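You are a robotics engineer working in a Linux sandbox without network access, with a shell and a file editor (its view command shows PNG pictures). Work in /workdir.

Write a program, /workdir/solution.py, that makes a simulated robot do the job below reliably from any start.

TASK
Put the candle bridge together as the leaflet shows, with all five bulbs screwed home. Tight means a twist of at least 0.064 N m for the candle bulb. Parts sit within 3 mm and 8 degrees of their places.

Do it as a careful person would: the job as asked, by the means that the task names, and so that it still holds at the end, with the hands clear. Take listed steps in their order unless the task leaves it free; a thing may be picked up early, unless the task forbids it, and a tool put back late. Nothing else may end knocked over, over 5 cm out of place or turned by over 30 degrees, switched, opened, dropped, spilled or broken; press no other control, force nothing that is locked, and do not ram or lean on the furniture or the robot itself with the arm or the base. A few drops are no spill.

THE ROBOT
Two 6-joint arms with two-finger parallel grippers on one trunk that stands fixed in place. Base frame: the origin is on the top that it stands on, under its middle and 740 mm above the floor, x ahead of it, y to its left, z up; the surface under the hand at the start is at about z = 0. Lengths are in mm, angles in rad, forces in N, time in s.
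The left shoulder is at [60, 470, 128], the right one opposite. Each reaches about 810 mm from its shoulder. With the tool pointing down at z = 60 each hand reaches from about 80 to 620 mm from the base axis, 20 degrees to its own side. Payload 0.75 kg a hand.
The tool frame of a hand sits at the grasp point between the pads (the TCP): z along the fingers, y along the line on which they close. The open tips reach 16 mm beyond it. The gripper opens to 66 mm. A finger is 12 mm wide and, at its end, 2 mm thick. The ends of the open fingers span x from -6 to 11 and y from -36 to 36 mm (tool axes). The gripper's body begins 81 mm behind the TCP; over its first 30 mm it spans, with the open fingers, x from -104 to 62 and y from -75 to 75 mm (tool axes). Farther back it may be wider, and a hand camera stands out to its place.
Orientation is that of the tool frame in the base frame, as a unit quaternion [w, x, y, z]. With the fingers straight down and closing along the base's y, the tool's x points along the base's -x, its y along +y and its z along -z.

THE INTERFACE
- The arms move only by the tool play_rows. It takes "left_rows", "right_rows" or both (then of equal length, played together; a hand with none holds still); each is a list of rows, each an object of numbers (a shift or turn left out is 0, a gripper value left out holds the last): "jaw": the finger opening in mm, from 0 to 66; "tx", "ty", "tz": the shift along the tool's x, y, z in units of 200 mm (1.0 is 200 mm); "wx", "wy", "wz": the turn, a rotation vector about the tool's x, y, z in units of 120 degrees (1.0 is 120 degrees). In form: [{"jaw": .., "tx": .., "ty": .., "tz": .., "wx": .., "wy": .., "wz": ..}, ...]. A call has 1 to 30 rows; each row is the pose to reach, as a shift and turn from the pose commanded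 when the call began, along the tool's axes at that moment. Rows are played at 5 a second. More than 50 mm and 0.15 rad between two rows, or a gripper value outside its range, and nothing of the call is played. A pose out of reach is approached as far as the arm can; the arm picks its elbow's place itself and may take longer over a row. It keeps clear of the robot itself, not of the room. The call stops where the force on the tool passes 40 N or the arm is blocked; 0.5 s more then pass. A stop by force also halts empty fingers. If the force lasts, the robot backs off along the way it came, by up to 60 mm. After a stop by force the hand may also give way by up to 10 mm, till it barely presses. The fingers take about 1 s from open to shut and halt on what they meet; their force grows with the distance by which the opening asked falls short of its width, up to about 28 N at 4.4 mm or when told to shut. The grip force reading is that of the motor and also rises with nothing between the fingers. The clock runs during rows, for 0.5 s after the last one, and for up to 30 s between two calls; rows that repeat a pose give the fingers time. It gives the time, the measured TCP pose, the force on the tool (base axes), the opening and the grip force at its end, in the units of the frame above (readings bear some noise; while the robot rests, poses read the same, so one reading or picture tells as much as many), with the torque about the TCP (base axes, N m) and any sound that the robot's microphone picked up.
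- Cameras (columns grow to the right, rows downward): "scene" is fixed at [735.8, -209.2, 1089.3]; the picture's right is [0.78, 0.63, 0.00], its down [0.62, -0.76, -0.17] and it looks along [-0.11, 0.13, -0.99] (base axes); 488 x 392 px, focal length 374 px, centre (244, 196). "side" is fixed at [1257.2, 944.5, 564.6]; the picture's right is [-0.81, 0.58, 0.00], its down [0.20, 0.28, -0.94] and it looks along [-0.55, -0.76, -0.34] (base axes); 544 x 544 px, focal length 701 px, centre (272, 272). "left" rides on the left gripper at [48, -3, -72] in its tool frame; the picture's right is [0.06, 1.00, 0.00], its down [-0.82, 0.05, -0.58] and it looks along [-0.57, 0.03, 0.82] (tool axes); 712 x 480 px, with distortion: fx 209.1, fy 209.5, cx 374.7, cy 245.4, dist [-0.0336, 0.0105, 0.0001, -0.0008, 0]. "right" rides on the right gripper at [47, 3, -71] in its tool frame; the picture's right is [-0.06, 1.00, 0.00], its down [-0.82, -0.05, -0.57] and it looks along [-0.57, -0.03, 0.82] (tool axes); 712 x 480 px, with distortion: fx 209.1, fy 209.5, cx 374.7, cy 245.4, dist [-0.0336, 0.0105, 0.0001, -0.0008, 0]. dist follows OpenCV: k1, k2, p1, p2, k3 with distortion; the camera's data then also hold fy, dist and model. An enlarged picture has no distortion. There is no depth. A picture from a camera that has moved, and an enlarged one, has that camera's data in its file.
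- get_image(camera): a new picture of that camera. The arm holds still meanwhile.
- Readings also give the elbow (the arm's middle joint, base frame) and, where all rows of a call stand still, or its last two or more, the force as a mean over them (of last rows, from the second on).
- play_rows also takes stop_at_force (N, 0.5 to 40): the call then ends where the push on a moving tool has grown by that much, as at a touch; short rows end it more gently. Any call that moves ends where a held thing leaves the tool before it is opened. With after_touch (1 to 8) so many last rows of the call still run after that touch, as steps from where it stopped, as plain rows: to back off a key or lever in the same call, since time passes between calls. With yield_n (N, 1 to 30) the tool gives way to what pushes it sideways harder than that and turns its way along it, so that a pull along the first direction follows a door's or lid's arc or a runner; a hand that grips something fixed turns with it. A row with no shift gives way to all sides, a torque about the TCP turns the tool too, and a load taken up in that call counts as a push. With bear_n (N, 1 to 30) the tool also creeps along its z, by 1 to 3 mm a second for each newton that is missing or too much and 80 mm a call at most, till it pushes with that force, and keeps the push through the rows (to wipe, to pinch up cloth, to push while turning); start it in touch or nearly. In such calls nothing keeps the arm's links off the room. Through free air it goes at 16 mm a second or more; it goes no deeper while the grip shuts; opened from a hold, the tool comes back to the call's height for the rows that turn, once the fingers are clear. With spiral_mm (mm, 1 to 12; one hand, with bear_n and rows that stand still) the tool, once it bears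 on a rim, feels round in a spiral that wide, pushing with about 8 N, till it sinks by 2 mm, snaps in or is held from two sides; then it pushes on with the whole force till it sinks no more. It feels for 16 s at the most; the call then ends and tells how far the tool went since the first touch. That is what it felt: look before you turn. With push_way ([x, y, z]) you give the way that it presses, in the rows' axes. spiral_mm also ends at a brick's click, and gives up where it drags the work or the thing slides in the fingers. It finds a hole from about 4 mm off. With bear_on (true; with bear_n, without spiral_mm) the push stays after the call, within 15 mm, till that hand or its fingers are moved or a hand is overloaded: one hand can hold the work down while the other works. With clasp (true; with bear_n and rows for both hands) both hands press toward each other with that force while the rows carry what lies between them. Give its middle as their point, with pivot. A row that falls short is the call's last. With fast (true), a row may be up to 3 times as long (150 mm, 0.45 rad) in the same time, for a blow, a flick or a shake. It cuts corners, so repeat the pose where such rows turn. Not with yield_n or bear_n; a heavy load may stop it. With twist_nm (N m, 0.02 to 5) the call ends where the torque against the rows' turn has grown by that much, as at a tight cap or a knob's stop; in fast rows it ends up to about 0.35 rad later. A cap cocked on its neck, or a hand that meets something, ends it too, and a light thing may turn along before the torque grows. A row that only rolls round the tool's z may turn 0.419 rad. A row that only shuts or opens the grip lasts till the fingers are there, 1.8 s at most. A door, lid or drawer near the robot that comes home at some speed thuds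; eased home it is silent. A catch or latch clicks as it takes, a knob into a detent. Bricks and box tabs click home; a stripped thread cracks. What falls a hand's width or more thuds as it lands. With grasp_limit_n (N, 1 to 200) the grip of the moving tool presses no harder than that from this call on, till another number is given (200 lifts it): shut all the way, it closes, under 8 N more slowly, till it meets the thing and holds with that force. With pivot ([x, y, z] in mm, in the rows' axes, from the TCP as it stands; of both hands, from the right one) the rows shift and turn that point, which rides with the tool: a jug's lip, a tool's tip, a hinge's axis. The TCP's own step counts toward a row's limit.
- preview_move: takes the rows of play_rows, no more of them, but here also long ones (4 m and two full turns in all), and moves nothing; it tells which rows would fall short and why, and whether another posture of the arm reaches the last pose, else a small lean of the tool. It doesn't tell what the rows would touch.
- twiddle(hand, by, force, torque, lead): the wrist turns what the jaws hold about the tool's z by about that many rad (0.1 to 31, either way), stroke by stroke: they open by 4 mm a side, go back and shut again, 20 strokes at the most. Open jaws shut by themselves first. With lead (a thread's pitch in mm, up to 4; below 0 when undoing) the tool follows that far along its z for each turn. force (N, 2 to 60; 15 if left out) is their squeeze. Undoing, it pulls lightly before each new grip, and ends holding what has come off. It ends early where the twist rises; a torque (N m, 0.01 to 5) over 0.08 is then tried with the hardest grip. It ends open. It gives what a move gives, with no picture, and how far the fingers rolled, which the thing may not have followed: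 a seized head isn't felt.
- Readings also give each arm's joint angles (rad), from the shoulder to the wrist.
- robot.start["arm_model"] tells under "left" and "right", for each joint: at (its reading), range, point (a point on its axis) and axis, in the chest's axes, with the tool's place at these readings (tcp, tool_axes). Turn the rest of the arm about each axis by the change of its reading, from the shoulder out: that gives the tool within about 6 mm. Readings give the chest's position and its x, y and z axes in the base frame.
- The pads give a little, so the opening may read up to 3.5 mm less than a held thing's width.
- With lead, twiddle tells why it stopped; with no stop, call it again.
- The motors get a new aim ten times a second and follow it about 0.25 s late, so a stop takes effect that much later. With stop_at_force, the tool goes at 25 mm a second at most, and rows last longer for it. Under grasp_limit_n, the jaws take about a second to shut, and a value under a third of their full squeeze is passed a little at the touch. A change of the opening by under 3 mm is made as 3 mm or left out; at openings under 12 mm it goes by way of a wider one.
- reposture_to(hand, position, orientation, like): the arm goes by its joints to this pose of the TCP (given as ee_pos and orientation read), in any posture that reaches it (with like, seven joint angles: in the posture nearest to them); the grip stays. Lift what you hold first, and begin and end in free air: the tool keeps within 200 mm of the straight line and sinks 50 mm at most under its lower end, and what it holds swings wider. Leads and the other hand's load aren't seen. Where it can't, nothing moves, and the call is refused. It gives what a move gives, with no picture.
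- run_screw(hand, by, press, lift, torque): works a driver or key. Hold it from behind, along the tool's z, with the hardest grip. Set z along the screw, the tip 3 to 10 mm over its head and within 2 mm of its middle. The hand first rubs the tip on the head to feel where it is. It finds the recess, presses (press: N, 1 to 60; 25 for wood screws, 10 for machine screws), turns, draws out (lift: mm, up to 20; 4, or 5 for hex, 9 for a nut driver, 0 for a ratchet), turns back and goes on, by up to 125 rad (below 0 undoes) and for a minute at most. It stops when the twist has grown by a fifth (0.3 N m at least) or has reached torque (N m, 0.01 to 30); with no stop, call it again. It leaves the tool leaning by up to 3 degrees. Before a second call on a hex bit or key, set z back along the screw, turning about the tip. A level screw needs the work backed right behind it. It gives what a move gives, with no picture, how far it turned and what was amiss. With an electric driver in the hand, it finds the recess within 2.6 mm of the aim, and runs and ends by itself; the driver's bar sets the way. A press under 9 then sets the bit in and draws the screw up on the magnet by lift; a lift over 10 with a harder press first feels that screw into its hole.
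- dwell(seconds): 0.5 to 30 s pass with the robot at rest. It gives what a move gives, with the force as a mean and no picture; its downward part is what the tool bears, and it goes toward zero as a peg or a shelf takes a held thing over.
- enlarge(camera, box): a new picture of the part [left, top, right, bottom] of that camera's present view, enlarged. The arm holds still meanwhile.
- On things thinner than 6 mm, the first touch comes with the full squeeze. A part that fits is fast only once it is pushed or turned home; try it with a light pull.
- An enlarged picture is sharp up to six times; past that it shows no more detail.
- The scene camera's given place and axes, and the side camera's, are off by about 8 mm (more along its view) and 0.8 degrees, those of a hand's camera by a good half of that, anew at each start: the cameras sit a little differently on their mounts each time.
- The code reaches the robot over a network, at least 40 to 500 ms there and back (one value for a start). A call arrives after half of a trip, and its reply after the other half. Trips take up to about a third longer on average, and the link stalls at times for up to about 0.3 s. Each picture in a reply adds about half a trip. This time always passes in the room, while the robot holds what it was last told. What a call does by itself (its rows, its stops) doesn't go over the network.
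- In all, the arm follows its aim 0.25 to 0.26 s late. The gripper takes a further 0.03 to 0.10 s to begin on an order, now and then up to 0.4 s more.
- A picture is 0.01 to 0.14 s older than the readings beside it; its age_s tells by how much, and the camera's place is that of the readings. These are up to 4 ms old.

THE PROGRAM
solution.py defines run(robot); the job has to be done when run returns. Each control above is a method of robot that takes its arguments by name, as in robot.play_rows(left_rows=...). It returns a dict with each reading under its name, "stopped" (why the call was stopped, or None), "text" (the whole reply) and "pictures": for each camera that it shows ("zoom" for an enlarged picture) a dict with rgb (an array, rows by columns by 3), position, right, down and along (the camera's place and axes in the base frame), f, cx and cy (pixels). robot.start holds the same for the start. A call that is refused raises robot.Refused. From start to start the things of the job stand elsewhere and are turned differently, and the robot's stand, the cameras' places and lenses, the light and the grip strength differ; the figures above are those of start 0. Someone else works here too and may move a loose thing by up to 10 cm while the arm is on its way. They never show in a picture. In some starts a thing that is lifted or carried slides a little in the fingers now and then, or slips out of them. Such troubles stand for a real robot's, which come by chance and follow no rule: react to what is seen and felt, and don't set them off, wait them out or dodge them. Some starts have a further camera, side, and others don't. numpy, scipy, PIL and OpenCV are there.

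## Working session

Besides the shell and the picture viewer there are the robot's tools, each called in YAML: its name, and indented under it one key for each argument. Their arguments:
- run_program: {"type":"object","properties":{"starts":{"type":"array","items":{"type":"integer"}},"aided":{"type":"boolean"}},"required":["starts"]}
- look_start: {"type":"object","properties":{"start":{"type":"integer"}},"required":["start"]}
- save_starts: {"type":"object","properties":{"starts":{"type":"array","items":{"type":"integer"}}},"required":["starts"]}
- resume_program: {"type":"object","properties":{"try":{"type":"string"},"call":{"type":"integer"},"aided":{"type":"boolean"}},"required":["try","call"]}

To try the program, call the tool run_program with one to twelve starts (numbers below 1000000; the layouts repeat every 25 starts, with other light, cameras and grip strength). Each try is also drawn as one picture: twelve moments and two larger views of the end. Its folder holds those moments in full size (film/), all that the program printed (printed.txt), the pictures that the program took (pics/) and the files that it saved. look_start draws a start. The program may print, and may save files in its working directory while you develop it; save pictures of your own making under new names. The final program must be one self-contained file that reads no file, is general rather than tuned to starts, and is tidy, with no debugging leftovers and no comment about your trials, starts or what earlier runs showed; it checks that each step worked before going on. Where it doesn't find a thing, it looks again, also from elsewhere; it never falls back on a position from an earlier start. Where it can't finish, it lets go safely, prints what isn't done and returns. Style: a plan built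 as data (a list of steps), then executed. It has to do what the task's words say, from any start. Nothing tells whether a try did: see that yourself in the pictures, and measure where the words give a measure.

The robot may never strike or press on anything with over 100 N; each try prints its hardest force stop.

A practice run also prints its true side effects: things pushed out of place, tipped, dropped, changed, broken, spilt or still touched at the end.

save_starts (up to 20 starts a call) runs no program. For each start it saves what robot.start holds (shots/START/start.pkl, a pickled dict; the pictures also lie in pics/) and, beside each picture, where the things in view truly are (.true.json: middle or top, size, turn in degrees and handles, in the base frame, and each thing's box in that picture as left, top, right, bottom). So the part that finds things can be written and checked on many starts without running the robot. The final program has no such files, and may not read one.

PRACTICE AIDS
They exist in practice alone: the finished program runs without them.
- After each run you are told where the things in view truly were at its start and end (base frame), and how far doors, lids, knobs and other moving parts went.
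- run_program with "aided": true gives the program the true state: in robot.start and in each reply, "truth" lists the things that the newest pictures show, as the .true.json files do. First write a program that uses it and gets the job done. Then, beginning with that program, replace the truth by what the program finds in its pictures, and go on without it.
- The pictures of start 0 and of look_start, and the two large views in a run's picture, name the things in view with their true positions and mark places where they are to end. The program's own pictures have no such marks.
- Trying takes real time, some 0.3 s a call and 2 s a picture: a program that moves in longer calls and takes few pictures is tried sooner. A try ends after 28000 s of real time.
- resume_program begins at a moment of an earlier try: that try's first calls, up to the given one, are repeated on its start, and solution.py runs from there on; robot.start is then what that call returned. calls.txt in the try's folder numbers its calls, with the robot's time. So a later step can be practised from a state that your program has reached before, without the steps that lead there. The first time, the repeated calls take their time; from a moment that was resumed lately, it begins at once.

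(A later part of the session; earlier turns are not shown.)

```bash
cd /workdir; cat src/e_scene.py src/f_parts.py
```

```text
# ---------------------------------------------------------------- finding the bridge, the boards and the leaflet

FLAT = spread_of((1, 1, 0), (0, 0, 0.01))


def scene_mosaic(robot, T, zoom=4):
    """The scene camera's view, with enlarged tiles wherever it shows the workplace."""
    picture = robot.get_image(camera='scene')['pictures']['scene']
    view, tile = view_of(picture, T), np.array(picture['rgb'].shape[1::-1])
    uv = view.project(np.mgrid[180:760:25, -620:620:25, 0:61:60].reshape(3, -1).T)
    pixels = cv2.resize(picture['rgb'], None, fx=zoom, fy=zoom, interpolation=cv2.INTER_CUBIC)
    for corner in np.unique((uv[view.contains(uv, 0)] * zoom // tile).astype(int), axis=0) * tile:
        (left, top), (right, bottom) = corner, corner + tile
        box = [int(x // zoom) for x in (left, top, right, bottom)]
        pixels[top:bottom, left:right] = robot.enlarge(camera='scene', box=box)['pictures']['zoom']['rgb']
    return View(pixels, view.f * zoom, (view.middle + 0.5) * zoom - 0.5, view.T, grey_balance(view))


def find_face(view, likeness, face, around, reach):
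    """The level pose, within a reach about a point, at which a flat face best covers what the likeness map marks."""
    corner, sides = face[0], face[1:] - face[0]
    sizes = np.linalg.norm(sides, axis=1)
    t = np.linspace(0.06, 0.94, 8)

    def ring(inset):
        low, high = inset / sizes, 1 - inset / sizes
        shares = [(a, b) for a in (low[0], high[0]) for b in t] + [(a, b) for b in (low[1], high[1]) for a in t]
        return corner + np.array(shares) @ sides

    def scores(guesses, inset, blurred):
        X = np.vstack([ring(inset), ring(-inset)]) @ np.swapaxes(rot_z(guesses[:, 2]), 1, 2)
        uv = view.project(X + guesses[:, None] * (1, 1, 0)).astype(np.float32)
        seen = cv2.remap(blurred, uv, None, cv2.INTER_LINEAR, borderValue=0.5)
        return seen[:, :32].mean(1) - 0.7 * seen[:, 32:].mean(1)

    steps = np.array([16, 16, 6 * DEG])
    guesses = np.array(list(itertools.product(*(np.arange(-r, r + 1e-6, s) for r, s in zip((*reach, 30 * DEG), steps)))))
    guesses[:, :2] += around
    for inset in (16, 10, 6, 6):
        blurred = cv2.GaussianBlur(likeness, (0, 0), inset * view.f / view.eye[2] / 2)
        best = guesses[np.argmax(scores(guesses, inset, blurred))]
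        steps = steps / 2
        guesses = best + steps * np.array(list(itertools.product(range(-2, 3), repeat=3)))
    return pose(rot_z(best[2]), (best[0], best[1], 0))


def top_face(solid):
    """A corner and its two neighbours on the broad upper face of a block."""
    block, T = solid
    k = int(np.argmin(block.half))
    corners = block.corners[block.corners[:, k] == block.high[k]]
    return apply(T, corners[:3])


def fit_fixture(view, name, T, spread, screens=(), search=True):
    solids = placed(FIXTURES[name], T)
    crop = view.around(apply(solids[0][1], solids[0][0].centre), solids[0][0].radius + 40, 1.5 if search else 0.7)
    fit = fit_edges([crop], solids, T[:3, 3].copy(), spread, screens, search, coarse=1)
    return fit.moved(T), fit


def level_pose(T):
    return pose(rot_z(np.arctan2(T[1, 0], T[0, 0])), T[:3, 3] * (1, 1, 0))


def find_fixtures(view, level_camera):
    """Poses of the bridge, the boards and the leaflet; the camera's height and tilt can be put right by the bridge."""
    small = view.shrunk(4)
    r, g, b = np.moveaxis(small.blurred(0.8) + 6, -1, 0)
    red = ramp(g / r, 0.6, 0.45) * ramp(b / g, 0.6, 0.75)
    warm = ramp(r / b, 1.03, 1.07) * ramp(r, 50, 80)
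    T = find_face(small, red, top_face(BRIDGE[0]), (470, 0), (180, 260))
    fits = [fit_fixture(view, 'bridge', T @ pose(rot_z(a)), spread_of((10, 6, 10), 0.02)) for a in (0, np.pi)]
    T = max(fits, key=lambda pair: pair[1].found)[0]
    T, fit = fit_fixture(view, 'bridge', T, spread_of(5, 0.01), search=False)
    if fit.found < 0.4:
        return None
    if level_camera:
        view.T = small.T = level_pose(T) @ inverse(T) @ view.T
    else:
        T = fit_fixture(view, 'bridge', level_pose(T), FLAT * 3)[0]
    found = {'bridge': level_pose(T)}
    boards = [find_face(small, warm * (1 - red), top_face(FIXTURES['stand'][0]), T[:2, 3] + (40, side * 340), (150, 130))
              for side in (-1, 1)]
    warmth = [np.median(cv2.remap(r / b, small.project(apply(B, STAND_HOLES['tree']) + (0, 25, 0))[None]
                                  .astype(np.float32), None, cv2.INTER_LINEAR)) for B in boards]
    for name, B in zip(('rack', 'stand'), boards if warmth[0] > warmth[1] else boards[::-1]):
        fits = [fit_fixture(view, name, B @ pose(rot_z(a)), FLAT * 5) for a in (0, np.pi)]
        found[name] = fit_fixture(view, name, max(fits, key=lambda pair: pair[1].found)[0], FLAT * 2, search=False)[0]
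    L = find_face(small, warm, top_face(FIXTURES['leaflet'][0]), T[:2, 3] - (190, 0), (120, 200))
    found['leaflet'] = fit_fixture(view, 'leaflet', L, FLAT * 5)[0]
    found['edge'] = pose(p=(table_edge(small, T[0, 3] + 90), 0, 0))
    return found


def table_edge(view, start):
    """How far ahead the table top ends, going out from a place on it."""
    X = np.moveaxis(np.mgrid[start:900:2, -150:151:10, 0:1][..., 0], 0, -1)
    light = cv2.remap(view.blurred(0.6).mean(-1), view.project(X).astype(np.float32), None, cv2.INTER_LINEAR)
    light = np.median(light, 1)
    return X[np.argmax(np.r_[light[:-1] < 0.78 * np.median(light[:30]), True]), 0, 0]


# ---------------------------------------------------------------- finding the loose parts

# Colours are binned by log(red / green), log(blue / green) and log(green).
COLOUR_LOW, COLOUR_STEP = np.float32([-1.4, -2.2, 2.4]), np.float32([0.04, 0.05, 0.16])
COLOUR_BINS = (64, 52, 21)
# Each paint's shades from dark to light in those terms, and how far it strays from them.
SHADES = {
    WHITE: ([(0.22, -0.36, 4.3), (0.1, -0.2, 5.0), (0.04, -0.1, 5.35), (0, -0.02, 5.55)], (0.05, 0.07, 0.2)),
    BRASS: ([(0.8, -1.0, 3.3), (0.48, -1.45, 4.3), (0.27, -1.15, 4.95), (0.12, -0.75, 5.4), (0, -0.2, 5.55)],
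            (0.11, 0.25, 0.2)),
    GREEN: ([(-0.5, -0.75, 3.3), (-0.9, -0.87, 4.0), (-0.65, -0.6, 4.8)], (0.25, 0.16, 0.3)),
    GLASS: ([(0.22, -0.75, 4.5), (0.13, -0.63, 5.13), (0.02, -0.35, 5.5)], (0.06, 0.1, 0.2)),
    DARK: ([(0.1, -0.35, 2.8), (0.15, -0.4, 3.6), (0.1, -0.3, 4.5)], (0.15, 0.18, 0.3)),
    WOOD: ([(0.25, -0.55, 4.3), (0.12, -0.35, 5.3)], (0.12, 0.16, 0.3)),
}
SEED_PAINTS = {'tree': GREEN, 'cup': BRASS, 'sleeve': WHITE, 'bulb': GLASS}
TABLE, RACK, STAND, BASE, BRASSWORK = range(5)


def colour_bins(rgb):
    r, g, b = np.moveaxis(np.log(rgb + 6), -1, 0)
    cells = ((np.stack([r - g, b - g, g], -1) - COLOUR_LOW) / COLOUR_STEP).astype(np.int16)
    return np.ravel_multi_index(np.moveaxis(cells, -1, 0), COLOUR_BINS, mode='clip')


def paint_density(shades, stray):
    cells = (np.indices(COLOUR_BINS).reshape(3, -1).T + 0.5) * COLOUR_STEP + COLOUR_LOW
    line = np.vstack([np.linspace(a, b, 5) for a, b in zip(shades, shades[1:])])
    density = sum(np.exp(-0.5 * (((cells - shade) / stray) ** 2).sum(1)) for shade in line)
    return (density / density.sum()).astype(np.float32)


DENSITIES = {paint: paint_density(*shades) for paint, shades in SHADES.items()}


class Terrain:
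    """The height and the kind of the surface over each millimetre of the table, with the fixtures alone."""

    LOW, SIZE = np.array([0.0, -800.0]), (900, 1600)

    def __init__(self, fixtures):
        self.heights, self.labels = np.zeros(self.SIZE, np.int16), np.zeros(self.SIZE, np.uint8)
        for name, label in (('rack', RACK), ('stand', STAND), ('bridge', BASE)):
            for shape, T in placed(FIXTURES[name], fixtures[name]):
                if isinstance(shape, Block) or shape is POST:
                    corners = apply(T, shape.corners)
                    rim = cv2.convexHull(np.int32((corners[:, :2] - self.LOW)[:, ::-1] * 16 - 8))
                    cv2.fillConvexPoly(self.heights, rim, round(corners[:, 2].max()), shift=4)
                    cv2.fillConvexPoly(self.labels, rim, BRASSWORK if shape is POST else label, shift=4)
        self.least, self.most = cv2.erode(self.heights, np.ones((7, 7))), cv2.dilate(self.heights, np.ones((5, 5)))

    def cells(self, X):
        i = np.clip(X[..., 0] - self.LOW[0], 0, self.SIZE[0] - 1).astype(np.int32)
        return i * self.SIZE[1] + np.clip(X[..., 1] - self.LOW[1], 0, self.SIZE[1] - 1).astype(np.int32)

    def cast(self, eye, rays):
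        """Where falling rays first meet the surface, and its kind there."""
        slope = rays / np.minimum(rays[..., 2:], -0.05)
        z = np.zeros(rays.shape[:-1], np.float32)
        for level in np.r_[2:24:2, 24:160:4]:
            z[self.heights.take(self.cells(eye + slope * (level - eye[2]))) >= level] = level
        X = eye + slope * (z[..., None] - eye[2])
        return X, self.labels.take(self.cells(X))


class Stencil:
    """Points on a shape's outline and on its face as seen from each angle to its axis, from its middle."""

    STEP, EDGES, SPOTS = 7.5 * DEG, 48, 40

    def __init__(self, shape, crispness):
        skin = shape.skin(1.5)
        points, tangents, paints, weights = [], [], [], []
        for angle in np.arange(25) * self.STEP:
            towards = np.array([np.sin(angle), 0, np.cos(angle)])
            eye = shape.centre + 500 * towards
            edge = shape.outline(eye, 1.0)
            lengths = np.linalg.norm(np.cross(unit(edge[:, 3:6]), towards), axis=1)
            areas = np.maximum(skin[:, 3:6] @ towards, 0) * ~shape.hides(eye, skin[:, :3] + 0.4 * skin[:, 3:6]) * 1.5 ** 2
            edge, face = (rows[np.searchsorted(np.cumsum(w), (np.arange(n) + 0.5) / n * w.sum())]
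                          for rows, w, n in ((edge, lengths, self.EDGES), (skin, areas, self.SPOTS)))
            points.append(np.vstack([edge[:, :3], face[:, :3], edge[:, :3] + unit(edge[:, 3:6])]) - shape.centre)
            paints.append(face[:, 6].astype(int))
            weights.append(np.r_[np.full(self.EDGES, lengths.sum() / self.EDGES / 8 * crispness),
                                 np.full(self.SPOTS, areas.sum() / self.SPOTS / 40 / crispness)])
        self.points, self.paints, self.weights = np.float32(points), np.array(paints), np.float32(weights)
        outer = shape.skin(4.0)
        outer = outer[(outer[:, :2] * outer[:, 3:5]).sum(1) > 0]
        self.hull = np.float32(np.vstack([shape.corners, outer[:, :3]]) - shape.centre)

    def resting_height(self, terrain, heights, centres, axes):
        """The height of the middle when the shape is let down onto the terrain without turning."""
        X = self.hull @ np.swapaxes(axis_pose(centres, axes, -UP)[:, :3, :3], 1, 2).astype(np.float32)
        return (heights.take(terrain.cells(X + np.float32(centres[:, None]))) - X[..., 2]).max(1)


STENCILS = {kind: Stencil(shape, 0.65 if kind == 'tree' else 1) for kind, shape in SHAPES.items()}


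class Part:
    """A part: T is its pose, with z along its axis; seat is the place on the bridge that it is in, if any."""

    def __init__(self, kind, T, score=0.0):
        self.kind, self.shape, self.T, self.score = kind, SHAPES[kind], T, score
        self.share, self.seat, self.failures, self.doubts = 1.0, None, 0, 0
        self.exact = self.checked = self.tight = False

    @property
    def centre(self):
        return apply(self.T, self.shape.centre)

    @property
    def axis(self):
        return self.T[:3, 2]

    @property
    def solid(self):
        return self.shape, self.T


def directions(tilt, bearing):
    return np.stack(np.broadcast_arrays(np.sin(tilt) * np.cos(bearing), np.sin(tilt) * np.sin(bearing), np.cos(tilt)), -1)


SLANTS = np.array([(tilt / 180 * np.pi, 2 * np.pi * k / n) for tilt, n in
                   ((0, 1), (20, 10), (36, 16), (52, 22), (70, 26), (90, 32), (110, 24), (145, 12), (180, 1))
                   for k in range(n)])
STEEPEST = {'tree': 120 * DEG, 'cup': np.pi, 'sleeve': np.pi / 2, 'bulb': 120 * DEG}


class Evidence:
    """For each pixel of a view, how much its colour and its edges speak for a part rather than for what is known."""

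    def __init__(self, view, terrain, fixtures, screens):
        self.view, self.terrain = view, terrain
        size = (view.width, view.height)
        rays = view.rays(np.moveaxis(np.mgrid[:view.height:3, :view.width:3][::-1], 0, -1) + 1)
        X, labels = terrain.cast(view.eye, rays)
        blind = hidden(screens, view.eye, X.reshape(-1, 3)).reshape(labels.shape) | (unit(rays)[..., 2] > -0.15)
        self.places = X
        self.floor, labels, blind = (cv2.resize(a, None, fx=3, fy=3, interpolation=cv2.INTER_NEAREST)[:size[1], :size[0]]
                                     for a in (np.float32(X[..., 2]), labels, np.uint8(blind)))
        self.floor = cv2.erode(self.floor, np.ones((3, 3)))
        self.sharp = np.zeros((16, view.height, view.width), np.float32)
        self.edges, self.colours = self.sharp[:8], self.sharp[8:]
        self.edges[:] = np.clip(directed_edges(view.blurred(0.6)) / 0.24 - 1, -0.5, 1.3)
        self.explain_edges(fixtures)
        busy = cv2.morphologyEx(np.uint8(self.edges.max(0) > 1), cv2.MORPH_CLOSE, np.ones((29, 29)))
        bins, plain = colour_bins(view.blurred(0.6)), (blind == 0) & (busy == 0)
        usual = np.zeros(bins.shape, np.float32)
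        for label in (TABLE, RACK, STAND, BASE):
            counts = np.bincount(bins[plain & (labels == label)], minlength=np.prod(COLOUR_BINS))
            density = gaussian_filter(np.float32(counts.reshape(COLOUR_BINS)), (0.8, 0.8, 1.5)) / (counts.sum() + 50)
            near = cv2.dilate(np.uint8(labels == label), np.ones((7, 7))) > 0
            usual = np.maximum(usual, density.take(bins) * near)
        for paint, density in DENSITIES.items():
            rival = DENSITIES[{WHITE: GLASS, GLASS: WHITE}.get(paint, paint)] * (paint in (WHITE, GLASS))
            self.colours[paint] = np.clip(np.log((density + 1e-5).take(bins) / (usual + (0.2 * rival + 4e-5).take(bins)))
                                          / 2.5, -0.7, 1)
        posts = cv2.dilate(np.uint8(labels == BRASSWORK), np.ones((7, 7))) > 0
        self.colours[:, posts] = np.minimum(self.colours[:, posts], 0)
        self.blind = blind > 0
        self.sharp[:, self.blind] = 0
        self.broad = np.empty_like(self.sharp)
        for k, layer in enumerate(self.sharp):
            self.broad[k] = cv2.GaussianBlur(cv2.dilate(layer, np.ones((4, 4))) - 0.15 if k < 8 else layer, (0, 0), 1)

    def cover(self, solids, grown):
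        mask = np.zeros((self.view.height, self.view.width), np.uint8)
        for shape, T in solids:
            if apply(inverse(self.view.T), T[:3, 3])[2] > 60:
                uv = np.clip(self.view.project(apply(T, shape.corners)), -2000, 4000)
                cv2.fillConvexPoly(mask, cv2.convexHull(np.int32(uv * 16)), 1, shift=4)
        return cv2.dilate(mask, np.ones((2 * grown + 1,) * 2))

    def explain_edges(self, solids):
        outline = Outline(self.view, solids, spacing=2.0)
        u, v = np.round(outline.uv).astype(int).T
        marks = np.zeros(self.edges.shape, np.uint8)
        for step in (-1, 0, 1):
            marks[(direction_bins(outline.normal) + step) % 8, v, u] = 1
        for edges, mark in zip(self.edges, marks):
            np.minimum(edges, -0.1, out=edges, where=cv2.dilate(mark, np.ones((5, 5))) > 0)

    def explain(self, parts):
        mask = self.cover([part.solid for part in parts], 1) > 0
        for maps in (self.sharp, self.broad):
            maps[:, mask] = -0.15

    def samples(self, kind, centres, axes):
        """For parts at some poses: the stencil's points in the picture, their heights, their layers and weights."""
        view, stencil, n = self.view, STENCILS[kind], Stencil.EDGES
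        towards = unit(view.eye - centres)
        k = np.round(np.arccos(np.clip((towards * axes).sum(1), -1, 1)) / Stencil.STEP).astype(int)
        T = axis_pose(centres, axes, towards)
        M = np.concatenate([(inverse(view.T) @ T)[:, :3], T[:, 2:3]], 1).astype(np.float32)
        X = stencil.points[k] @ np.swapaxes(M[..., :3], 1, 2) + M[:, None, :, 3]
        uv = X[..., :2] / np.maximum(X[..., 2:3], 1) * np.float32(view.f) + np.float32(view.middle + 0.5)
        bins = direction_bins((uv[:, -n:] - uv[:, :n])[..., ::-1] * np.float32([1, -1]))
        return uv[:, :-n], X[:, :-n, 3], np.c_[bins, 8 + stencil.paints[k]], stencil.weights[k]

    def pixels(self, uv):
        u, v = np.clip(uv[..., 0], 0, self.view.width - 1), np.clip(uv[..., 1], 0, self.view.height - 1)
        return v.astype(np.int32) * self.view.width + u.astype(np.int32)

    def scores(self, kind, centres, axes):
        """The evidence for a part at each of some poses, and the most that it could be."""
        uv, z, layers, weights = self.samples(kind, centres, axes)
        pixels = self.pixels(uv)
        shown = self.view.contains(uv, 1) & (z > self.floor.take(pixels) - 3) & ~self.blind.take(pixels)
        seen = np.where(shown, self.sharp.take(pixels + layers * self.blind.size), -0.1)
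        return (seen * weights).sum(1), (shown * weights).sum(1)

    def sweep(self, kind, centres, axes, reach):
        """For parts at some poses, the shift in the picture that suits each best, and the rough evidence there."""
        uv, _, layers, weights = self.samples(kind, centres, axes)
        steps = np.arange(-(reach // 3), reach // 3 + 1, dtype=np.int32) * 3
        shifts = np.array([(u, v) for u in steps for v in steps if u * u + v * v <= reach ** 2 + 1])
        places = (self.pixels(uv) + layers * self.blind.size)[:, None, ::2] + (shifts @ (1, self.view.width))[:, None]
        rough = (self.broad.take(places, mode='clip') @ weights[:, ::2, None])[..., 0] * 2
        return shifts[rough.argmax(1)], rough.max(1)

    def seeds(self, kind, around, radius):
        scale = self.view.f / dist(around, self.view.eye)
        strength = cv2.GaussianBlur(np.maximum(self.colours[SEED_PAINTS[kind]], -0.1), (0, 0),
                                    SHAPES[kind].r * 0.55 * scale)
        width = 2 * int(8 * scale) + 1
        v, u = np.nonzero((strength >= cv2.dilate(strength, np.ones((width, width)))) & (strength > 0.12))
        order = np.argsort(-strength[v, u])
        X = self.places[v[order] // 3, u[order] // 3]
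        return X[np.linalg.norm((X - around)[:, :2], axis=1) < radius][:14]

    def best_at(self, kind, seed):
        """The part of a kind that best suits what is seen about a point of the terrain: standing, lying or leaning."""
        rng, shape, stencil = np.random.default_rng(0), SHAPES[kind], STENCILS[kind]
        ray = (seed - self.view.eye) / (seed[2] - self.view.eye[2])

        def middles(guesses):
            rise = guesses[..., 4] + np.abs(np.cos(guesses[..., 2])) * shape.centre[2] + np.abs(np.sin(guesses[..., 2])) * shape.r
            return seed + guesses[..., :3] * (1, 1, 0) + ray * (rise - seed[2])[..., None]

        def scores(guesses):
            flat = guesses.reshape(-1, 5)
            return self.scores(kind, middles(flat), directions(flat[:, 2], flat[:, 3]))[0].reshape(guesses.shape[:-1])

        slants = SLANTS[SLANTS[:, 0] <= STEEPEST[kind]]
        tilts, guesses = slants[:, 0], np.c_[0 * slants, slants, np.full(len(slants), seed[2])]
        centres, reach = middles(guesses), shape.radius * 0.85 * self.view.f / dist(seed, self.view.eye)
        shifts, rough = self.sweep(kind, centres, directions(*slants.T), int(reach))
        guesses[:, :2] = (self.view.on_level(self.view.project(centres) + shifts, centres[:, 2:]) - centres)[:, :2]
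        if rough.max() < 2:
            return None
        levels = np.unique(self.terrain.heights.take(self.terrain.cells(seed + rng.normal(size=(40, 3)) * 14)))[:3]
        starts, freedom = [], []
        for among, count, free in ((tilts == 0, 1, (0, 0)), (tilts == np.pi, 1, (0, 0)), (tilts == np.pi / 2, 2, (0, 1)),
                                   (np.sin(tilts) > 0.01, 4, (1, 1))):
            for _ in range(count):
                k = np.argmax(np.where(among, rough, -np.inf))
                if among.any() and rough[k] > 0.3 * rough.max():
                    starts += [np.r_[guesses[k, :4], level] for level in levels]
                    freedom += [(1, 1, 0.05 * free[0], 0.06 * free[1], 0)] * len(levels)
                among = among & (directions(*slants.T) @ directions(*slants[k]) < 0.85)
        guesses, freedom = np.array(starts), np.array(freedom)
        for scatter in (2.2, 2.0, 1.6, 1.2, 0.9, 0.6):
            tried = guesses[:, None] + np.vstack([np.zeros(5), rng.normal(size=(30, 5))]) * freedom[:, None] * scatter
            guesses = tried[np.arange(len(tried)), scores(tried).argmax(1)]
        centres, (tilts, bearings), leaning = middles(guesses), guesses[:, 2:4].T, freedom[:, 2] > 0
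        lowest, highest = (stencil.resting_height(self.terrain, heights, centres, directions(tilts, bearings))
                           for heights in (self.terrain.least, self.terrain.most))
        centres += ray * (np.clip(np.clip(centres[:, 2], lowest, highest) - centres[:, 2], -8, 8) * leaning)[:, None]
        rests = [stencil.resting_height(self.terrain, self.terrain.least, centres, directions(tilts + k * 0.1, bearings))
                 for k in range(-2, 3)]
        highest = stencil.resting_height(self.terrain, self.terrain.most, centres, directions(tilts, bearings))
        wobble = np.maximum(np.maximum(rests[1] - rests[0], rests[3] - rests[4]), 0) * leaning
        sunk = np.maximum(rests[2] - centres[:, 2] - 1.5, 0)
        afloat = np.where(leaning, centres[:, 2] - highest - 1,
                          guesses[:, 4] - self.terrain.most.take(self.terrain.cells(centres)))
        doubt = np.minimum(0.15 * wobble + 0.03 * sunk + 0.04 * np.maximum(afloat, 0), 0.45)
        doubt += 0.07 * leaning + 0.05 * (tilts > 2.2)
        worth = self.scores(kind, centres, directions(tilts, bearings))[0] * (1 - doubt) - 3 * doubt
        k = np.argmax(worth)
        axis = directions(tilts[k], bearings[k])
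        axis *= -1 if kind == 'sleeve' and axis[2] < 0 else 1
        return Part(kind, axis_pose(centres[k] - axis * shape.centre[2], axis), worth[k])

    def rate(self, part):
        score, most = self.scores(part.kind, part.centre[None], part.axis[None])
        return float(score[0]), float(most[0])

    def shows(self, part, others):
        """Whether most of a part would be in sight."""
        X = apply(part.T, STENCILS[part.kind].hull[::7] + part.shape.centre)
        uv = self.view.project(X)
        pixels = self.pixels(uv)
        shown = self.view.contains(uv) & ~self.blind.take(pixels) & (X[:, 2] > self.floor.take(pixels) - 3)
        return (shown & ~hidden([other.solid for other in others], self.view.eye, X)).mean() > 0.6

    def best_near(self, part):
        """A part that is known but for a small shift."""
        shifts = np.array(list(itertools.product(np.arange(-2.4, 2.5, 0.8), np.arange(-2.4, 2.5, 0.8), [0])))
        score = self.scores(part.kind, part.centre + shifts, np.tile(part.axis, (len(shifts), 1)))[0]
        return Part(part.kind, shifted(part.T, shifts[np.argmax(score)]), score.max() + 4.0)

    def find(self, around, radius, likely=()):
        """The parts within a radius, the plainest first; each one takes its evidence away from the others."""
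        found, rivals = [], [self.best_near(part) for part in likely]
        for again in (False, True):
            rivals += [self.best_at(kind, seed) for kind in SHAPES for seed in self.seeds(kind, around, radius + 15)
                       if not again or any(dist(seed, part.centre) < 70 for part in found)]
            rivals = [part for part in rivals if part]
            most = {part: self.rate(part)[1] + 3 for part in rivals}
            while rivals:
                best = max(rivals, key=lambda part: part.score / most[part] ** 0.6)
                rivals.remove(best)
                best.share = best.score / most[best]
                if best.score < 4 or best.share < 0.2:
                    continue
                near = [part for part in rivals if dist(part.centre, best.centre) < 90]
                before = [self.rate(part)[0] for part in near]
                self.explain([best])
                found.append(best)
                for part, old in zip(near, before):
                    part.score += self.rate(part)[0] - old
        return found
```

```bash
cd /workdir; cat src/g_world.py src/h_plan.py
```

```text
# ---------------------------------------------------------------- what is known of the workplace

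COUNTS = {'tree': 4, 'cup': 5, 'sleeve': 5, 'bulb': 5}
POST_MOUTHS = [foot + POST_HEIGHT * UP for foot in POST_FEET]
# How far below the mouth of its place a part's foot is when it is let go, and when it is at rest.
LET_GO = {'tree': 9.0, 'cup': 22.0, 'sleeve': 35.0, 'bulb': 4.2}
AT_REST = {'tree': 12.0, 'cup': POST_HEIGHT + 0.7, 'sleeve': POST_HEIGHT - 1.7, 'bulb': 4.2}
STAND_DEPTHS = {'tree': 12.0, 'bulb': 10.3}
BULB_HOME = 9.7


class Spot:
    """A place for a part: a hole or post of a fixture with the depths below its mouth, or a patch of the table."""

    def __init__(self, kind, fixture, mouth, let_go=0.0, at_rest=0.0, axis=UP, risk=0.0):
        self.kind, self.fixture, self.mouth, self.axis = kind, fixture, np.array(mouth, float), axis
        self.let_go, self.at_rest, self.risk = let_go, at_rest, risk

    def pose(self, world, depth):
        own = axis_pose(self.mouth - depth * UP, self.axis)
        return world.fixtures[self.fixture] @ own if self.fixture else own


SEATS = {kind: [Spot(kind, 'bridge', mouth, LET_GO[kind], AT_REST[kind], risk=1.0)
                for mouth in (TREE_HOLES if kind == 'tree' else POST_MOUTHS)] for kind in SHAPES}
STAND_SPOTS = [Spot(kind, 'stand', mouth, depth - 1, depth, risk=0.7)
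               for kind, depth in STAND_DEPTHS.items() for mouth in STAND_HOLES[kind]]
SOCKET_SPOTS = [Spot('tree', 'bridge', mouth, 9.0, 11.0, risk=0.7) for mouth in POST_MOUTHS[1:4]]


class World:
    """The poses of the fixtures and of the parts."""

    def __init__(self, fixtures):
        self.fixtures, self.parts = fixtures, []
        self.terrain = Terrain(fixtures)

    def solids(self, *names):
        return [solid for name in names for solid in placed(FIXTURES[name], self.fixtures[name])]

    def screens(self):
        return [(LEAFLET_SPACE, self.fixtures['leaflet']), (BEYOND_TABLE, self.fixtures['edge'])]

    def loose(self, kind=None):
        return [part for part in self.parts if not part.seat and kind in (None, part.kind)]

    def seated(self):
        return [part for part in self.parts if part.seat]

    def in_seat(self, seat):
        return next((part for part in self.parts if part.seat is seat), None)

    def short_of(self):
        return [kind for kind, count in COUNTS.items() if sum(part.kind == kind for part in self.parts) < count]

    def adopt(self, fixtures):
        """Take in new poses of fixtures; the seated parts ride with the bridge."""
        back = inverse(self.fixtures['bridge'])
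        self.fixtures.update(fixtures)
        for part in self.seated():
            part.T = self.fixtures['bridge'] @ back @ part.T
        self.terrain = Terrain(self.fixtures)

    def is_free(self, spot):
        T = spot.pose(self, spot.at_rest)
        centre, r = apply(T, SHAPES[spot.kind].centre), SHAPES[spot.kind].r
        others = self.parts if spot.kind == 'tree' else self.loose()
        return not self.in_seat(spot) and clearance([part.solid for part in others], centre) > r + 1

    def evidence(self, view, around, radius, screens=()):
        evidence = Evidence(view.around(around, radius, 0.8), self.terrain, self.solids('bridge', 'rack', 'stand'),
                            self.screens() + list(screens))
        evidence.explain(self.seated())
        return evidence

    def update(self, view, around, radius, screens=(), spots=()):
        """Find anew the loose parts that a view shows about a point; those that it hides are kept as they were."""
        evidence = self.evidence(view, around, radius + 45, screens)
        inside = [part for part in self.loose() if dist(part.centre[:2], around[:2]) < radius]
        shown = [part for part in inside if evidence.shows(part, [other for other in self.parts if other is not part])]
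        kept = [part for part in self.parts if part not in shown]
        evidence.explain(kept)
        homes = [Part(spot.kind, spot.pose(self, spot.at_rest)) for spot in STAND_SPOTS + list(spots)]
        homes = [part for part in homes if dist(part.centre[:2], around[:2]) < radius]
        found = evidence.find(around, radius, homes)
        for part in found:
            twins = [old for old in self.loose(part.kind) if dist(old.centre, part.centre) < 1.6 * part.shape.r]
            part.failures = max([old.failures for old in twins], default=0)
            kept = [old for old in kept if old not in twins]
        self.parts = kept + found
        for kind, count in COUNTS.items():
            spare = sum(part.kind == kind for part in self.parts) - count
            for part in sorted(self.loose(kind), key=lambda part: part.share + 0.1 * (part in found))[:max(spare, 0)]:
                self.parts.remove(part)
        return [part for part in found if part in self.parts]


# ---------------------------------------------------------------- room for the hand

def hand_points():
    """Points on the hand (tool frame), on which side of the jaw each rides, and how many of them are the fingers'."""
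    finger = []
    for z in (16, 11, 5, -3, -13, -25, -38, -50, -63):
        left, right, inner, outer = (np.interp(-z, -FINGER[:, 0], FINGER[:, k]) for k in range(1, 5))
        finger += [(x, outer, z) for x in np.linspace(left, right, 3 if z > 0 else 4)] + [(left, inner, z), (right, inner, z)]
    finger = np.array(finger)
    body = [(x, y, -76) for x in (-19, 0, 19) for y in np.linspace(-75, 75, 11)]
    body += [(x, y, -98) for x in (-19, 19) for y in (-75, 75)] + [(x, y, -97) for x in (-35, 32) for y in (-25, 0, 25)]
    body += [(x, y, z) for x in (42, 62) for y in (-8, 8) for z in (-72, -94)]
    body += [(x, y, z) for x, z in ((-114, -118), (-105, -96), (-84, -105), (-62, -114), (-48, -105)) for y in (-23, 0, 23)]
    body += [(40 * np.cos(a), 40 * np.sin(a), z) for a in np.arange(8) * np.pi / 4 for z in (-135, -190)]
    sides = np.r_[np.full(len(finger), -1), np.ones(len(finger)), np.zeros(len(body))]
    return np.float32(np.vstack([finger * (1, -1, 1), finger, body])), np.float32(sides), 2 * len(finger)


HAND_POINTS, JAW_SIDES, FINGER_POINTS = hand_points()
ARM_POINTS = 8
# Room sideways (by its number) and below that fingers, body and arm must have, should have and would like,
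# and what each lack costs; last, the room on a journey.
ROOM_SIZES = (0, 2, 4, 8, 14, 42, 60)
ROOM_NEEDS = np.repeat([((0, 0), (1, 1), (2, 2), (4, 18)), ((2, 4), (3, 7), (4, 12), (4, 20)),
                        ((5, 40), (5, 50), (6, 60), (6, 62))],
                       (FINGER_POINTS, len(HAND_POINTS) - FINGER_POINTS, ARM_POINTS), 0).astype(np.int32)
ROOM_COSTS = (np.inf, 1.2, 0.4)
SKINS = {kind: shape.skin(0.7)[:, :3] for kind, shape in SHAPES.items()}
LONGEST = 598.0


class Room:
    """The heights of all that stands on the table, widened by several margins."""

    def __init__(self, world, without=()):
        self.cells, heights = world.terrain.cells, world.terrain.heights.copy()
        pegs = [apply(T, PEG.skin(0.7)[:, :3]) for shape, T in world.solids('rack') if shape is PEG]
        sheet = np.mgrid[-205:8:0.7, -219:219:0.7, 0:1].reshape(3, -1).T
        sheet[:, 2] = np.interp(sheet[:, 0], (-205, -160, -148, 8), (0, 270, 270, 0))
        X = np.vstack(pegs + [apply(world.fixtures['leaflet'], sheet)]
                      + [apply(part.T, SKINS[part.kind]) for part in world.parts if part not in without])
        np.maximum.at(heights.ravel(), self.cells(X), np.round(X[:, 2]).astype(np.int16))
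        self.maps = np.array([cv2.dilate(heights, cv2.getStructuringElement(
            cv2.MORPH_ELLIPSE if r < 20 else cv2.MORPH_RECT, (2 * r + 1,) * 2)) for r in ROOM_SIZES])

    def spare(self, X, needs):
        return (X[..., 2] - needs[:, 1] - self.maps.take(self.cells(X) + needs[:, 0] * self.maps[0].size)).min(-1)

    @staticmethod
    def points(arm, q, jaw):
        elbow, wrist, tool = chain(q + arm.zeros)
        tool = np.float32(arm.foot @ tool)
        hand = HAND_POINTS @ np.swapaxes(tool[:, :3, :3], 1, 2) + tool[:, None, :3, 3]
        hand += JAW_SIDES[:, None] * (tool[:, :3, 1] * np.float32(jaw / 2).reshape(-1, 1))[:, None]
        links = [elbow * 0.6, elbow * 0.8] + [elbow + (wrist - elbow) * t for t in np.linspace(0, 1, ARM_POINTS - 2)]
        return np.concatenate([hand, np.float32(apply(arm.foot, np.stack(links, 1)))], 1)

    def cost(self, arm, q, jaw):
        """How cramped the arm is at each set of joint angles."""
        X, cost, k = self.points(arm, q, jaw), np.zeros(len(q)), np.arange(len(q))
        for rung in (2, 1, 0):
            k = k[self.spare(X[k], ROOM_NEEDS[:, rung]) < 0]
            cost[k] = ROOM_COSTS[rung]
        return cost

    def headroom(self, arm, q):
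        """The height that the arm and its load have to spare on a journey, at each set of joint angles."""
        spare = self.spare(self.points(arm, q, max(arm.jaw, arm.opening)), ROOM_NEEDS[:, 3])
        if arm.held:
            T = arm.tool_at(q) @ arm.held.grip
            load = arm.held.part.shape.corners @ np.swapaxes(T[:, :3, :3], 1, 2) + T[:, None, :3, 3]
            spare = np.minimum(spare, self.spare(load, ROOM_NEEDS[:1, 3]))
        return spare


def raised(tools, by):
    """Tool poses moved as nearly upwards as they can be with a thing staying between the open fingers."""
    across = tools[..., :3, 1]
    return shifted(tools, by * unit(UP - across * across[..., 2:]))


def column(arm, T):
    """Joint angles on the way up from a tool pose, every 10 mm, drawn in where the arm is too short."""
    rises = np.arange(0.0, 380, 10)[:, None]
    slanting = np.minimum(rises, 0 if arm.held else 30)
    tools = shifted(raised(T, slanting), (rises - slanting) * UP)
    wrists = tools[:, :3, 3] - tools[:, :3, 2] * HAND - arm.foot[:3, 3]
    longest = np.clip(dist(wrists[0]), LONGEST, LONGEST + 3)
    beyond = np.hypot(*wrists[:, :2].T) - np.sqrt(np.maximum(longest ** 2 - wrists[:, 2] ** 2, 200 ** 2))
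    path = arm.joints_for(shifted(tools, -unit(wrists * (1, 1, 0)) * np.maximum(beyond, 0)[:, None]))
    for below, q in zip(path, path[1:]):
        if np.abs(q - below)[3:].max() > 0.3 or q[4] < JOINT_LOW[4] + 0.03:
            q[3:] = below[3:]
        np.clip(q, JOINT_LOW, JOINT_HIGH, out=q)
    return path


def first_clear(room, arm, path):
    return int(np.argmax(np.r_[room.headroom(arm, path[:-1]) >= 0, True]))


def clear_above(room, arm, T, least=0):
    path = column(arm, T)
    return arm.tool_at(path[max(least, first_clear(room, arm, path))])


def route(room, arm, goal):
    """The lowest clear way to a tool pose, as three joint paths: up, across and down."""
    columns = [column(arm, T) for T in (arm.tool, goal)]
    clear = [first_clear(room, arm, path) for path in columns]
    heights = [arm.tool_at(path)[:, 2, 3] for path in columns]
    for level in range(0, 460, 15):
        up, down = (path[:max(k, np.searchsorted(z, level)) + 1] for path, k, z in zip(columns, clear, heights))
        across = np.linspace(up[-1], down[-1], int(np.abs(up[-1] - down[-1]) @ (70, 70, 50, 20, 20, 12)) + 2)
        if room.headroom(arm, across).min() >= -2:
            return up, across, down[::-1]
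    return None


# ---------------------------------------------------------------- choosing grips and carries

PAD = np.array([4.5, 0.7, 11.0])
BEARINGS = np.arange(90) * 4 * DEG
ABOVE = 14.0
JAW_ROOM = (7.0, 3.5)
# The camera sees little of a part that points at it, and little of the bridge from under a level hand.
LEAN_RISKS = ((-78, -65, -55, -45, -12, 0, 55, 65, 78, 90, 110), (0.3, 0.1, 0.2, 0.7, 0.7, 0, 0, 0.2, 1.0, 2.0, 0.6))


def grip_pose(height, lean, pad=PAD):
    """A part's pose in the tool when a point of the pads is at a height on its axis and the tool leans from that axis."""
    R = rot_y(np.pi - lean * DEG)
    return inverse(pose(R, height * UP - R @ pad))


class Grips:
    """Ways to hold a part: for each one its pose in the tool, its width between the pads and a risk."""

    def __init__(self, rows):
        self.rows = rows
        self.poses, self.widths, self.risks = (np.array(values) for values in zip(*rows))


def firm_grips(kind, heights):
    leans = [0] + [sign * lean for lean in (12, 24, 35, 45, 55, 65, 78, 90, 110, 130) for sign in (1, -1)]
    return Grips([(grip_pose(height, lean), 2 * SHAPES[kind].r, risk + np.interp(lean, *LEAN_RISKS))
                  for height, risk in heights for lean in leans])


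def slight_grips(kind, heights):
    """Holds with the very fingertips or from end to end, good enough to shift a part along the table."""
    shape = SHAPES[kind]
    rows = [(grip_pose(height, lean, np.array([x, 0.7, 13.5])), 2 * shape.r, 1.0 + 0.3 * (x != 4.5))
            for height in heights for lean in range(-150, 180, 10) for x in (4.5, 4.5 - 3 * np.sign(lean * np.cos(lean * DEG)))]
    for angle, x in itertools.product((90, -90), (4.5, 2.5, 6.5)):
        R = rot_about(0, angle * DEG)
        rows.append((pose(R, (x, 0.7, 11) - R @ shape.centre), shape.top - shape.bottom, 1.2 + 0.3 * (x != 4.5)))
    return Grips(rows)


FIRM = {'tree': firm_grips('tree', ((20, 0), (24.5, 0.1))), 'cup': firm_grips('cup', ((6.5, 0), (9, 0.15))),
        'sleeve': firm_grips('sleeve', ((30, 0.1), (48, 0))), 'bulb': firm_grips('bulb', ((17.5, 0), (23, 0.4)))}
SLIGHT = {'tree': slight_grips('tree', (15, 20, 25)), 'cup': slight_grips('cup', (6, 9)),
          'sleeve': slight_grips('sleeve', (8, 30, 52)), 'bulb': slight_grips('bulb', (14, 20, 27, 32))}


def strain(arm, tools):
    """Joint angles for tool poses, and how awkward each is; infinite where it is out of reach."""
    q = arm.joints_for(tools)
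    length = np.linalg.norm(tools[..., :3, 3] - tools[..., :3, 2] * HAND - arm.foot[:3, 3], axis=-1)
    cost = (np.maximum(length - 560, 0) / 36) ** 2 + 0.5 * (1 + tools[..., 2, 2]) + 0.5 * np.abs(tools[..., 2, 1])
    cost += 0.08 * q[..., 3] ** 2 + 0.02 * q[..., 5] ** 2 + 3 * np.maximum(0.5 - q[..., 4], 0)
    inside = ((q > JOINT_LOW + 0.04) & (q < JOINT_HIGH - 0.06)).all(-1)
    return q, np.where(inside & (length < LONGEST) & (tools[..., 2, 2] < 0.1), cost, np.inf)


def judge(room, arm, tools, widths, lift):
    """The cost of each tool pose for taking or leaving a part of some width, and the jaw opening to use."""
    q, cost = strain(arm, tools)
    k, widths = cost < np.inf, np.broadcast_to(widths, cost.shape)
    above, there = strain(arm, raised(tools[k], lift))
    cost[k] = np.where(np.abs(above - q[k]).max(1, initial=0) < 0.8, np.maximum(cost[k], there), np.inf)
    cramped, jaws = np.full(cost.shape, np.inf), np.zeros(cost.shape)
    for spare, risk in zip(JAW_ROOM, (0.0, 0.5)):
        jaw, tight = np.minimum(widths + 2 * spare, WIDE_OPEN), np.where((cost < np.inf) & (cramped > risk), risk, np.inf)
        k = tight < np.inf
        tight[k] += room.cost(arm, q[k], jaw[k])
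        k = (tight < np.inf) & (np.abs(tools[..., 2, 1]) > 0.1)
        tight[k] = np.maximum(tight[k], room.cost(arm, arm.joints_for(raised(tools[k], 15)), jaw[k]))
        jaws, cramped = np.where(tight < cramped, jaw, jaws), np.minimum(cramped, tight)
    return cost + cramped, jaws


class Holds:
    """For a part's pose, each grip's best tool pose about the part's axis, with its cost and its jaw opening."""

    def __init__(self, room, arm, T, grips, lift):
        tools = (T @ pose(rot_z(BEARINGS)))[None] @ inverse(grips.poses)[:, None]
        cost, jaws = judge(room, arm, tools, grips.widths[:, None], lift)
        beside = sum(np.minimum(np.roll(cost, by, 1), 4) for by in (-2, -1, 1, 2)) / 4
        cost = 0.85 * cost + 0.15 * beside
        best = np.arange(len(tools)), cost.argmin(1)
        self.cost, self.tools, self.jaws = cost[best], tools[best], jaws[best]


def pick_poses(part):
    """A sleeve is the same from either end."""
    T = axis_pose(part.T[:3, 3], part.axis, UP if abs(part.axis[2]) < 0.99 else (1, 0, 0))
    if part.kind == 'sleeve' and part.axis[2] < 0.8:
        return [T, T @ pose(rot_y(np.pi), (0, 0, part.shape.top))]
    return [T]


def table_spots(world, room, kind, lying):
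    """Clear patches of the table before the bridge and beside the boards."""
    shape, B = SHAPES[kind], world.fixtures['bridge']
    places = [np.array([x, y, 0.0]) for x, y in itertools.product(B[0, 3] + np.array([-115, 115]), (-90, -30, 30, 90))]
    places += [np.array([x, y, 0.0]) for x, y in itertools.product((330, 460), (-560, -490, -340, 340, 490, 560))]
    places = [p for p in places if room.maps[6 if lying else 5].take(room.cells(p)) == 0
              and p[0] < world.fixtures['edge'][0, 3] - 80]
    if not lying:
        return [Spot(kind, None, p - shape.bottom * UP, risk=0.3) for p in places if kind in ('cup', 'sleeve')]
    axes = directions(np.pi / 2, np.arange(8) * np.pi / 4)
    return [Spot(kind, None, p + shape.r * UP - axis * shape.centre[2], axis=axis, risk=3.0)
            for side in (-1, 1) for p in sorted(places, key=lambda p: dist(p, (400, side * 400, 0)))[:1] for axis in axes]


class Carry:
    """An arm takes a part at a tool pose, with a jaw opening, for a spot; grip is the part's pose in the tool."""

    def __init__(self, cost, arm, part, T, tool, jaw, width, spot):
        self.cost, self.arm, self.part, self.tool, self.jaw, self.width, self.spot = cost, arm, part, tool, jaw, width, spot
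        self.grip, self.for_seat = inverse(tool) @ T, True


class Planner:
    """Finds the first carry on the cheapest way of some parts of one kind to any of some goals."""

    CARRY = 2.0

    def __init__(self, world, arms, kind, goals=None, without=()):
        self.world, self.arms, self.kind, self.without = world, arms, kind, without
        self.room, self.known = Room(world, without), {}
        self.upright = [spot for spot in SOCKET_SPOTS + SEATS['bulb'] if spot.kind == kind and world.is_free(spot)]
        self.upright += table_spots(world, self.room, kind, False)
        self.lying = table_spots(world, self.room, kind, True)
        self.goals = goals or self.upright + self.lying

    def holds(self, arm, spot, grips):
        return Holds(self.room, arm, spot.pose(self.world, spot.let_go), grips, spot.let_go + ABOVE)

    def costs(self, spot):
        """The cost of each arm and firm grip at a spot."""
        if spot not in self.known:
            self.known[spot] = np.array([self.holds(arm, spot, FIRM[self.kind]).cost for arm in self.arms])
        return self.known[spot]

    def stages(self):
        """Ever more spots, each with the cost of getting on from it to a goal, and the cost that is good enough."""
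        for stations, good_enough in (([], 6.5), (self.upright, 13.0), (self.upright + self.lying, 16.0)):
            spots = self.goals + [spot for spot in stations if spot not in self.goals]
            there = np.array([self.costs(spot) for spot in spots])
            left = np.array([0 if spot in self.goals else np.inf for spot in spots])
            for _ in range(3):
                onward = there + FIRM[self.kind].risks + self.CARRY + (there + left[:, None, None]).min(0)
                left = np.minimum(left, onward.min((1, 2)) + [spot.risk for spot in spots])
            yield spots, left, good_enough

    def first_carry(self, parts):
        rooms = {part: Room(self.world, [part, *self.without]) for part in parts}
        places = [(part, T, a, arm) for part in parts for T in pick_poses(part) for a, arm in enumerate(self.arms)]
        grips, choices = FIRM[self.kind], []
        picks = [Holds(rooms[part], arm, T, grips, 25.0) for part, T, _, arm in places]

        def choose(place, holds, grips, onward, spots):
            part, T, _, arm = place
            total = onward + holds.cost + grips.risks + self.CARRY
            s, g = np.unravel_index(total.argmin(), total.shape)
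            if total[s, g] < np.inf:
                choices.append(Carry(total[s, g], arm, part, T, holds.tools[g], holds.jaws[g], grips.widths[g], spots[s]))

        def best():
            return min(choices, key=lambda carry: carry.cost + carry.part.failures, default=None)

        for spots, left, good_enough in self.stages():
            there = np.array([self.costs(spot) for spot in spots]) + left[:, None, None]
            for place, holds in zip(places, picks):
                choose(place, holds, grips, there[:, place[2]], spots)
            if choices and best().cost < good_enough:
                return best()
        flat = [k for k, spot in enumerate(spots) if not spot.fixture and left[k] < np.inf]
        for place in places if flat else ():
            part, T, _, arm = place
            cost = Holds(rooms[part], arm, T, SLIGHT[self.kind], 12.0).cost + SLIGHT[self.kind].risks
            if cost.min() < np.inf:
                grips = Grips([SLIGHT[self.kind].rows[g] for g in np.argsort(cost)[:8]])
                onward = np.array([self.holds(arm, spots[k], grips).cost + left[k] for k in flat])
                choose(place, Holds(rooms[part], arm, T, grips, 12.0), grips, onward, [spots[k] for k in flat])
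        return best()

    def leave(self, carry):
        """The spot, the tool pose there and the jaw opening that suit the grip that a part is truly held in."""
        grips = Grips([(carry.grip, carry.width, 0.0)])
        holds = self.holds(carry.arm, carry.spot, grips)
        if holds.cost[0] < np.inf and self.world.is_free(carry.spot):
            return carry.spot, holds.tools[0], holds.jaws[0]
        spots, left, _ = list(self.stages())[-1]
        holds = [self.holds(carry.arm, spot, grips) for spot in spots]
        total = np.minimum(left, 50) + [hold.cost[0] for hold in holds]
        k = total.argmin()
        return (spots[k], holds[k].tools[0], holds[k].jaws[0]) if total[k] < np.inf else None


def carried_along(tool, old, new):
    """A tool pose moved with a part, without following the part's turn about its own axis."""
    return nudged(tool, np.r_[new[:3, 3] - old[:3, 3], turn_onto(old[:3, 2], new[:3, 2])], old[:3, 3])


def viewpoint(room, arm, at, solids, aside=0.0, distance=210.0):
    """A clear tool pose from which the camera sees a point between the fingers, from a bearing beside the arm's own."""
    bearing = np.arctan2(*(at - arm.shoulder)[1::-1])
    swing, tilt, roll = np.mgrid[-60:61:30, 0:61:15, -150:151:50].reshape(3, -1) * DEG
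    R = tool_axes(bearing + swing, tilt, roll)
    sight = R @ unit((-0.35, 0, 1))
    tools = pose(R, at - distance * sight - R @ arm.mount[:3, 3])
    q, cost = strain(arm, tools)
    cost += 3 * np.linalg.norm(sight - directions(152 * DEG, bearing + aside), axis=1) + 0.1 * np.abs(q - arm.q).sum(1)
    cost[room.headroom(arm, q) < 0] = np.inf
    order = [k for k in np.argsort(cost)[:30] if cost[k] < np.inf]
    return next((tools[k] for k in order if not hidden(solids, at - distance * sight[k], at[None])[0]), None)


SCREW_GRIPS = np.array([grip_pose(18, 0, np.array([0, 0.7, 11]))] + [grip_pose(18.5, lean) for lean in (15, 25, 35, 45, 55, 65)])
SCREW_JAW = 32.0


def longest_stroke(room, arms, T):
    """The arm, the grip and the bearings of the longest clockwise turn that a hand can give a bulb."""
    strokes = []
    for arm, (g, grip) in itertools.product(arms, enumerate(SCREW_GRIPS)):
        tools = T @ pose(rot_z(-BEARINGS)) @ inverse(grip)
        q, cost = strain(arm, tools)
        cost[cost < np.inf] += room.cost(arm, q[cost < np.inf], SCREW_JAW) * 3
        linked = (np.maximum(cost, np.roll(cost, -1)) < 3) & (np.abs(q - np.roll(q, -1, 0)).max(1) < 0.2)
        for first in np.nonzero(linked & ~np.roll(linked, 1))[0]:
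            arc = np.argmin(np.roll(linked, -first)) * BEARINGS[1]
            strokes.append((arc * (1.5 if g == 0 else 1 - 0.03 * g), arm, grip, -BEARINGS[first], arc))
    return max(strokes, key=lambda stroke: stroke[0])[1:] if strokes else None
```

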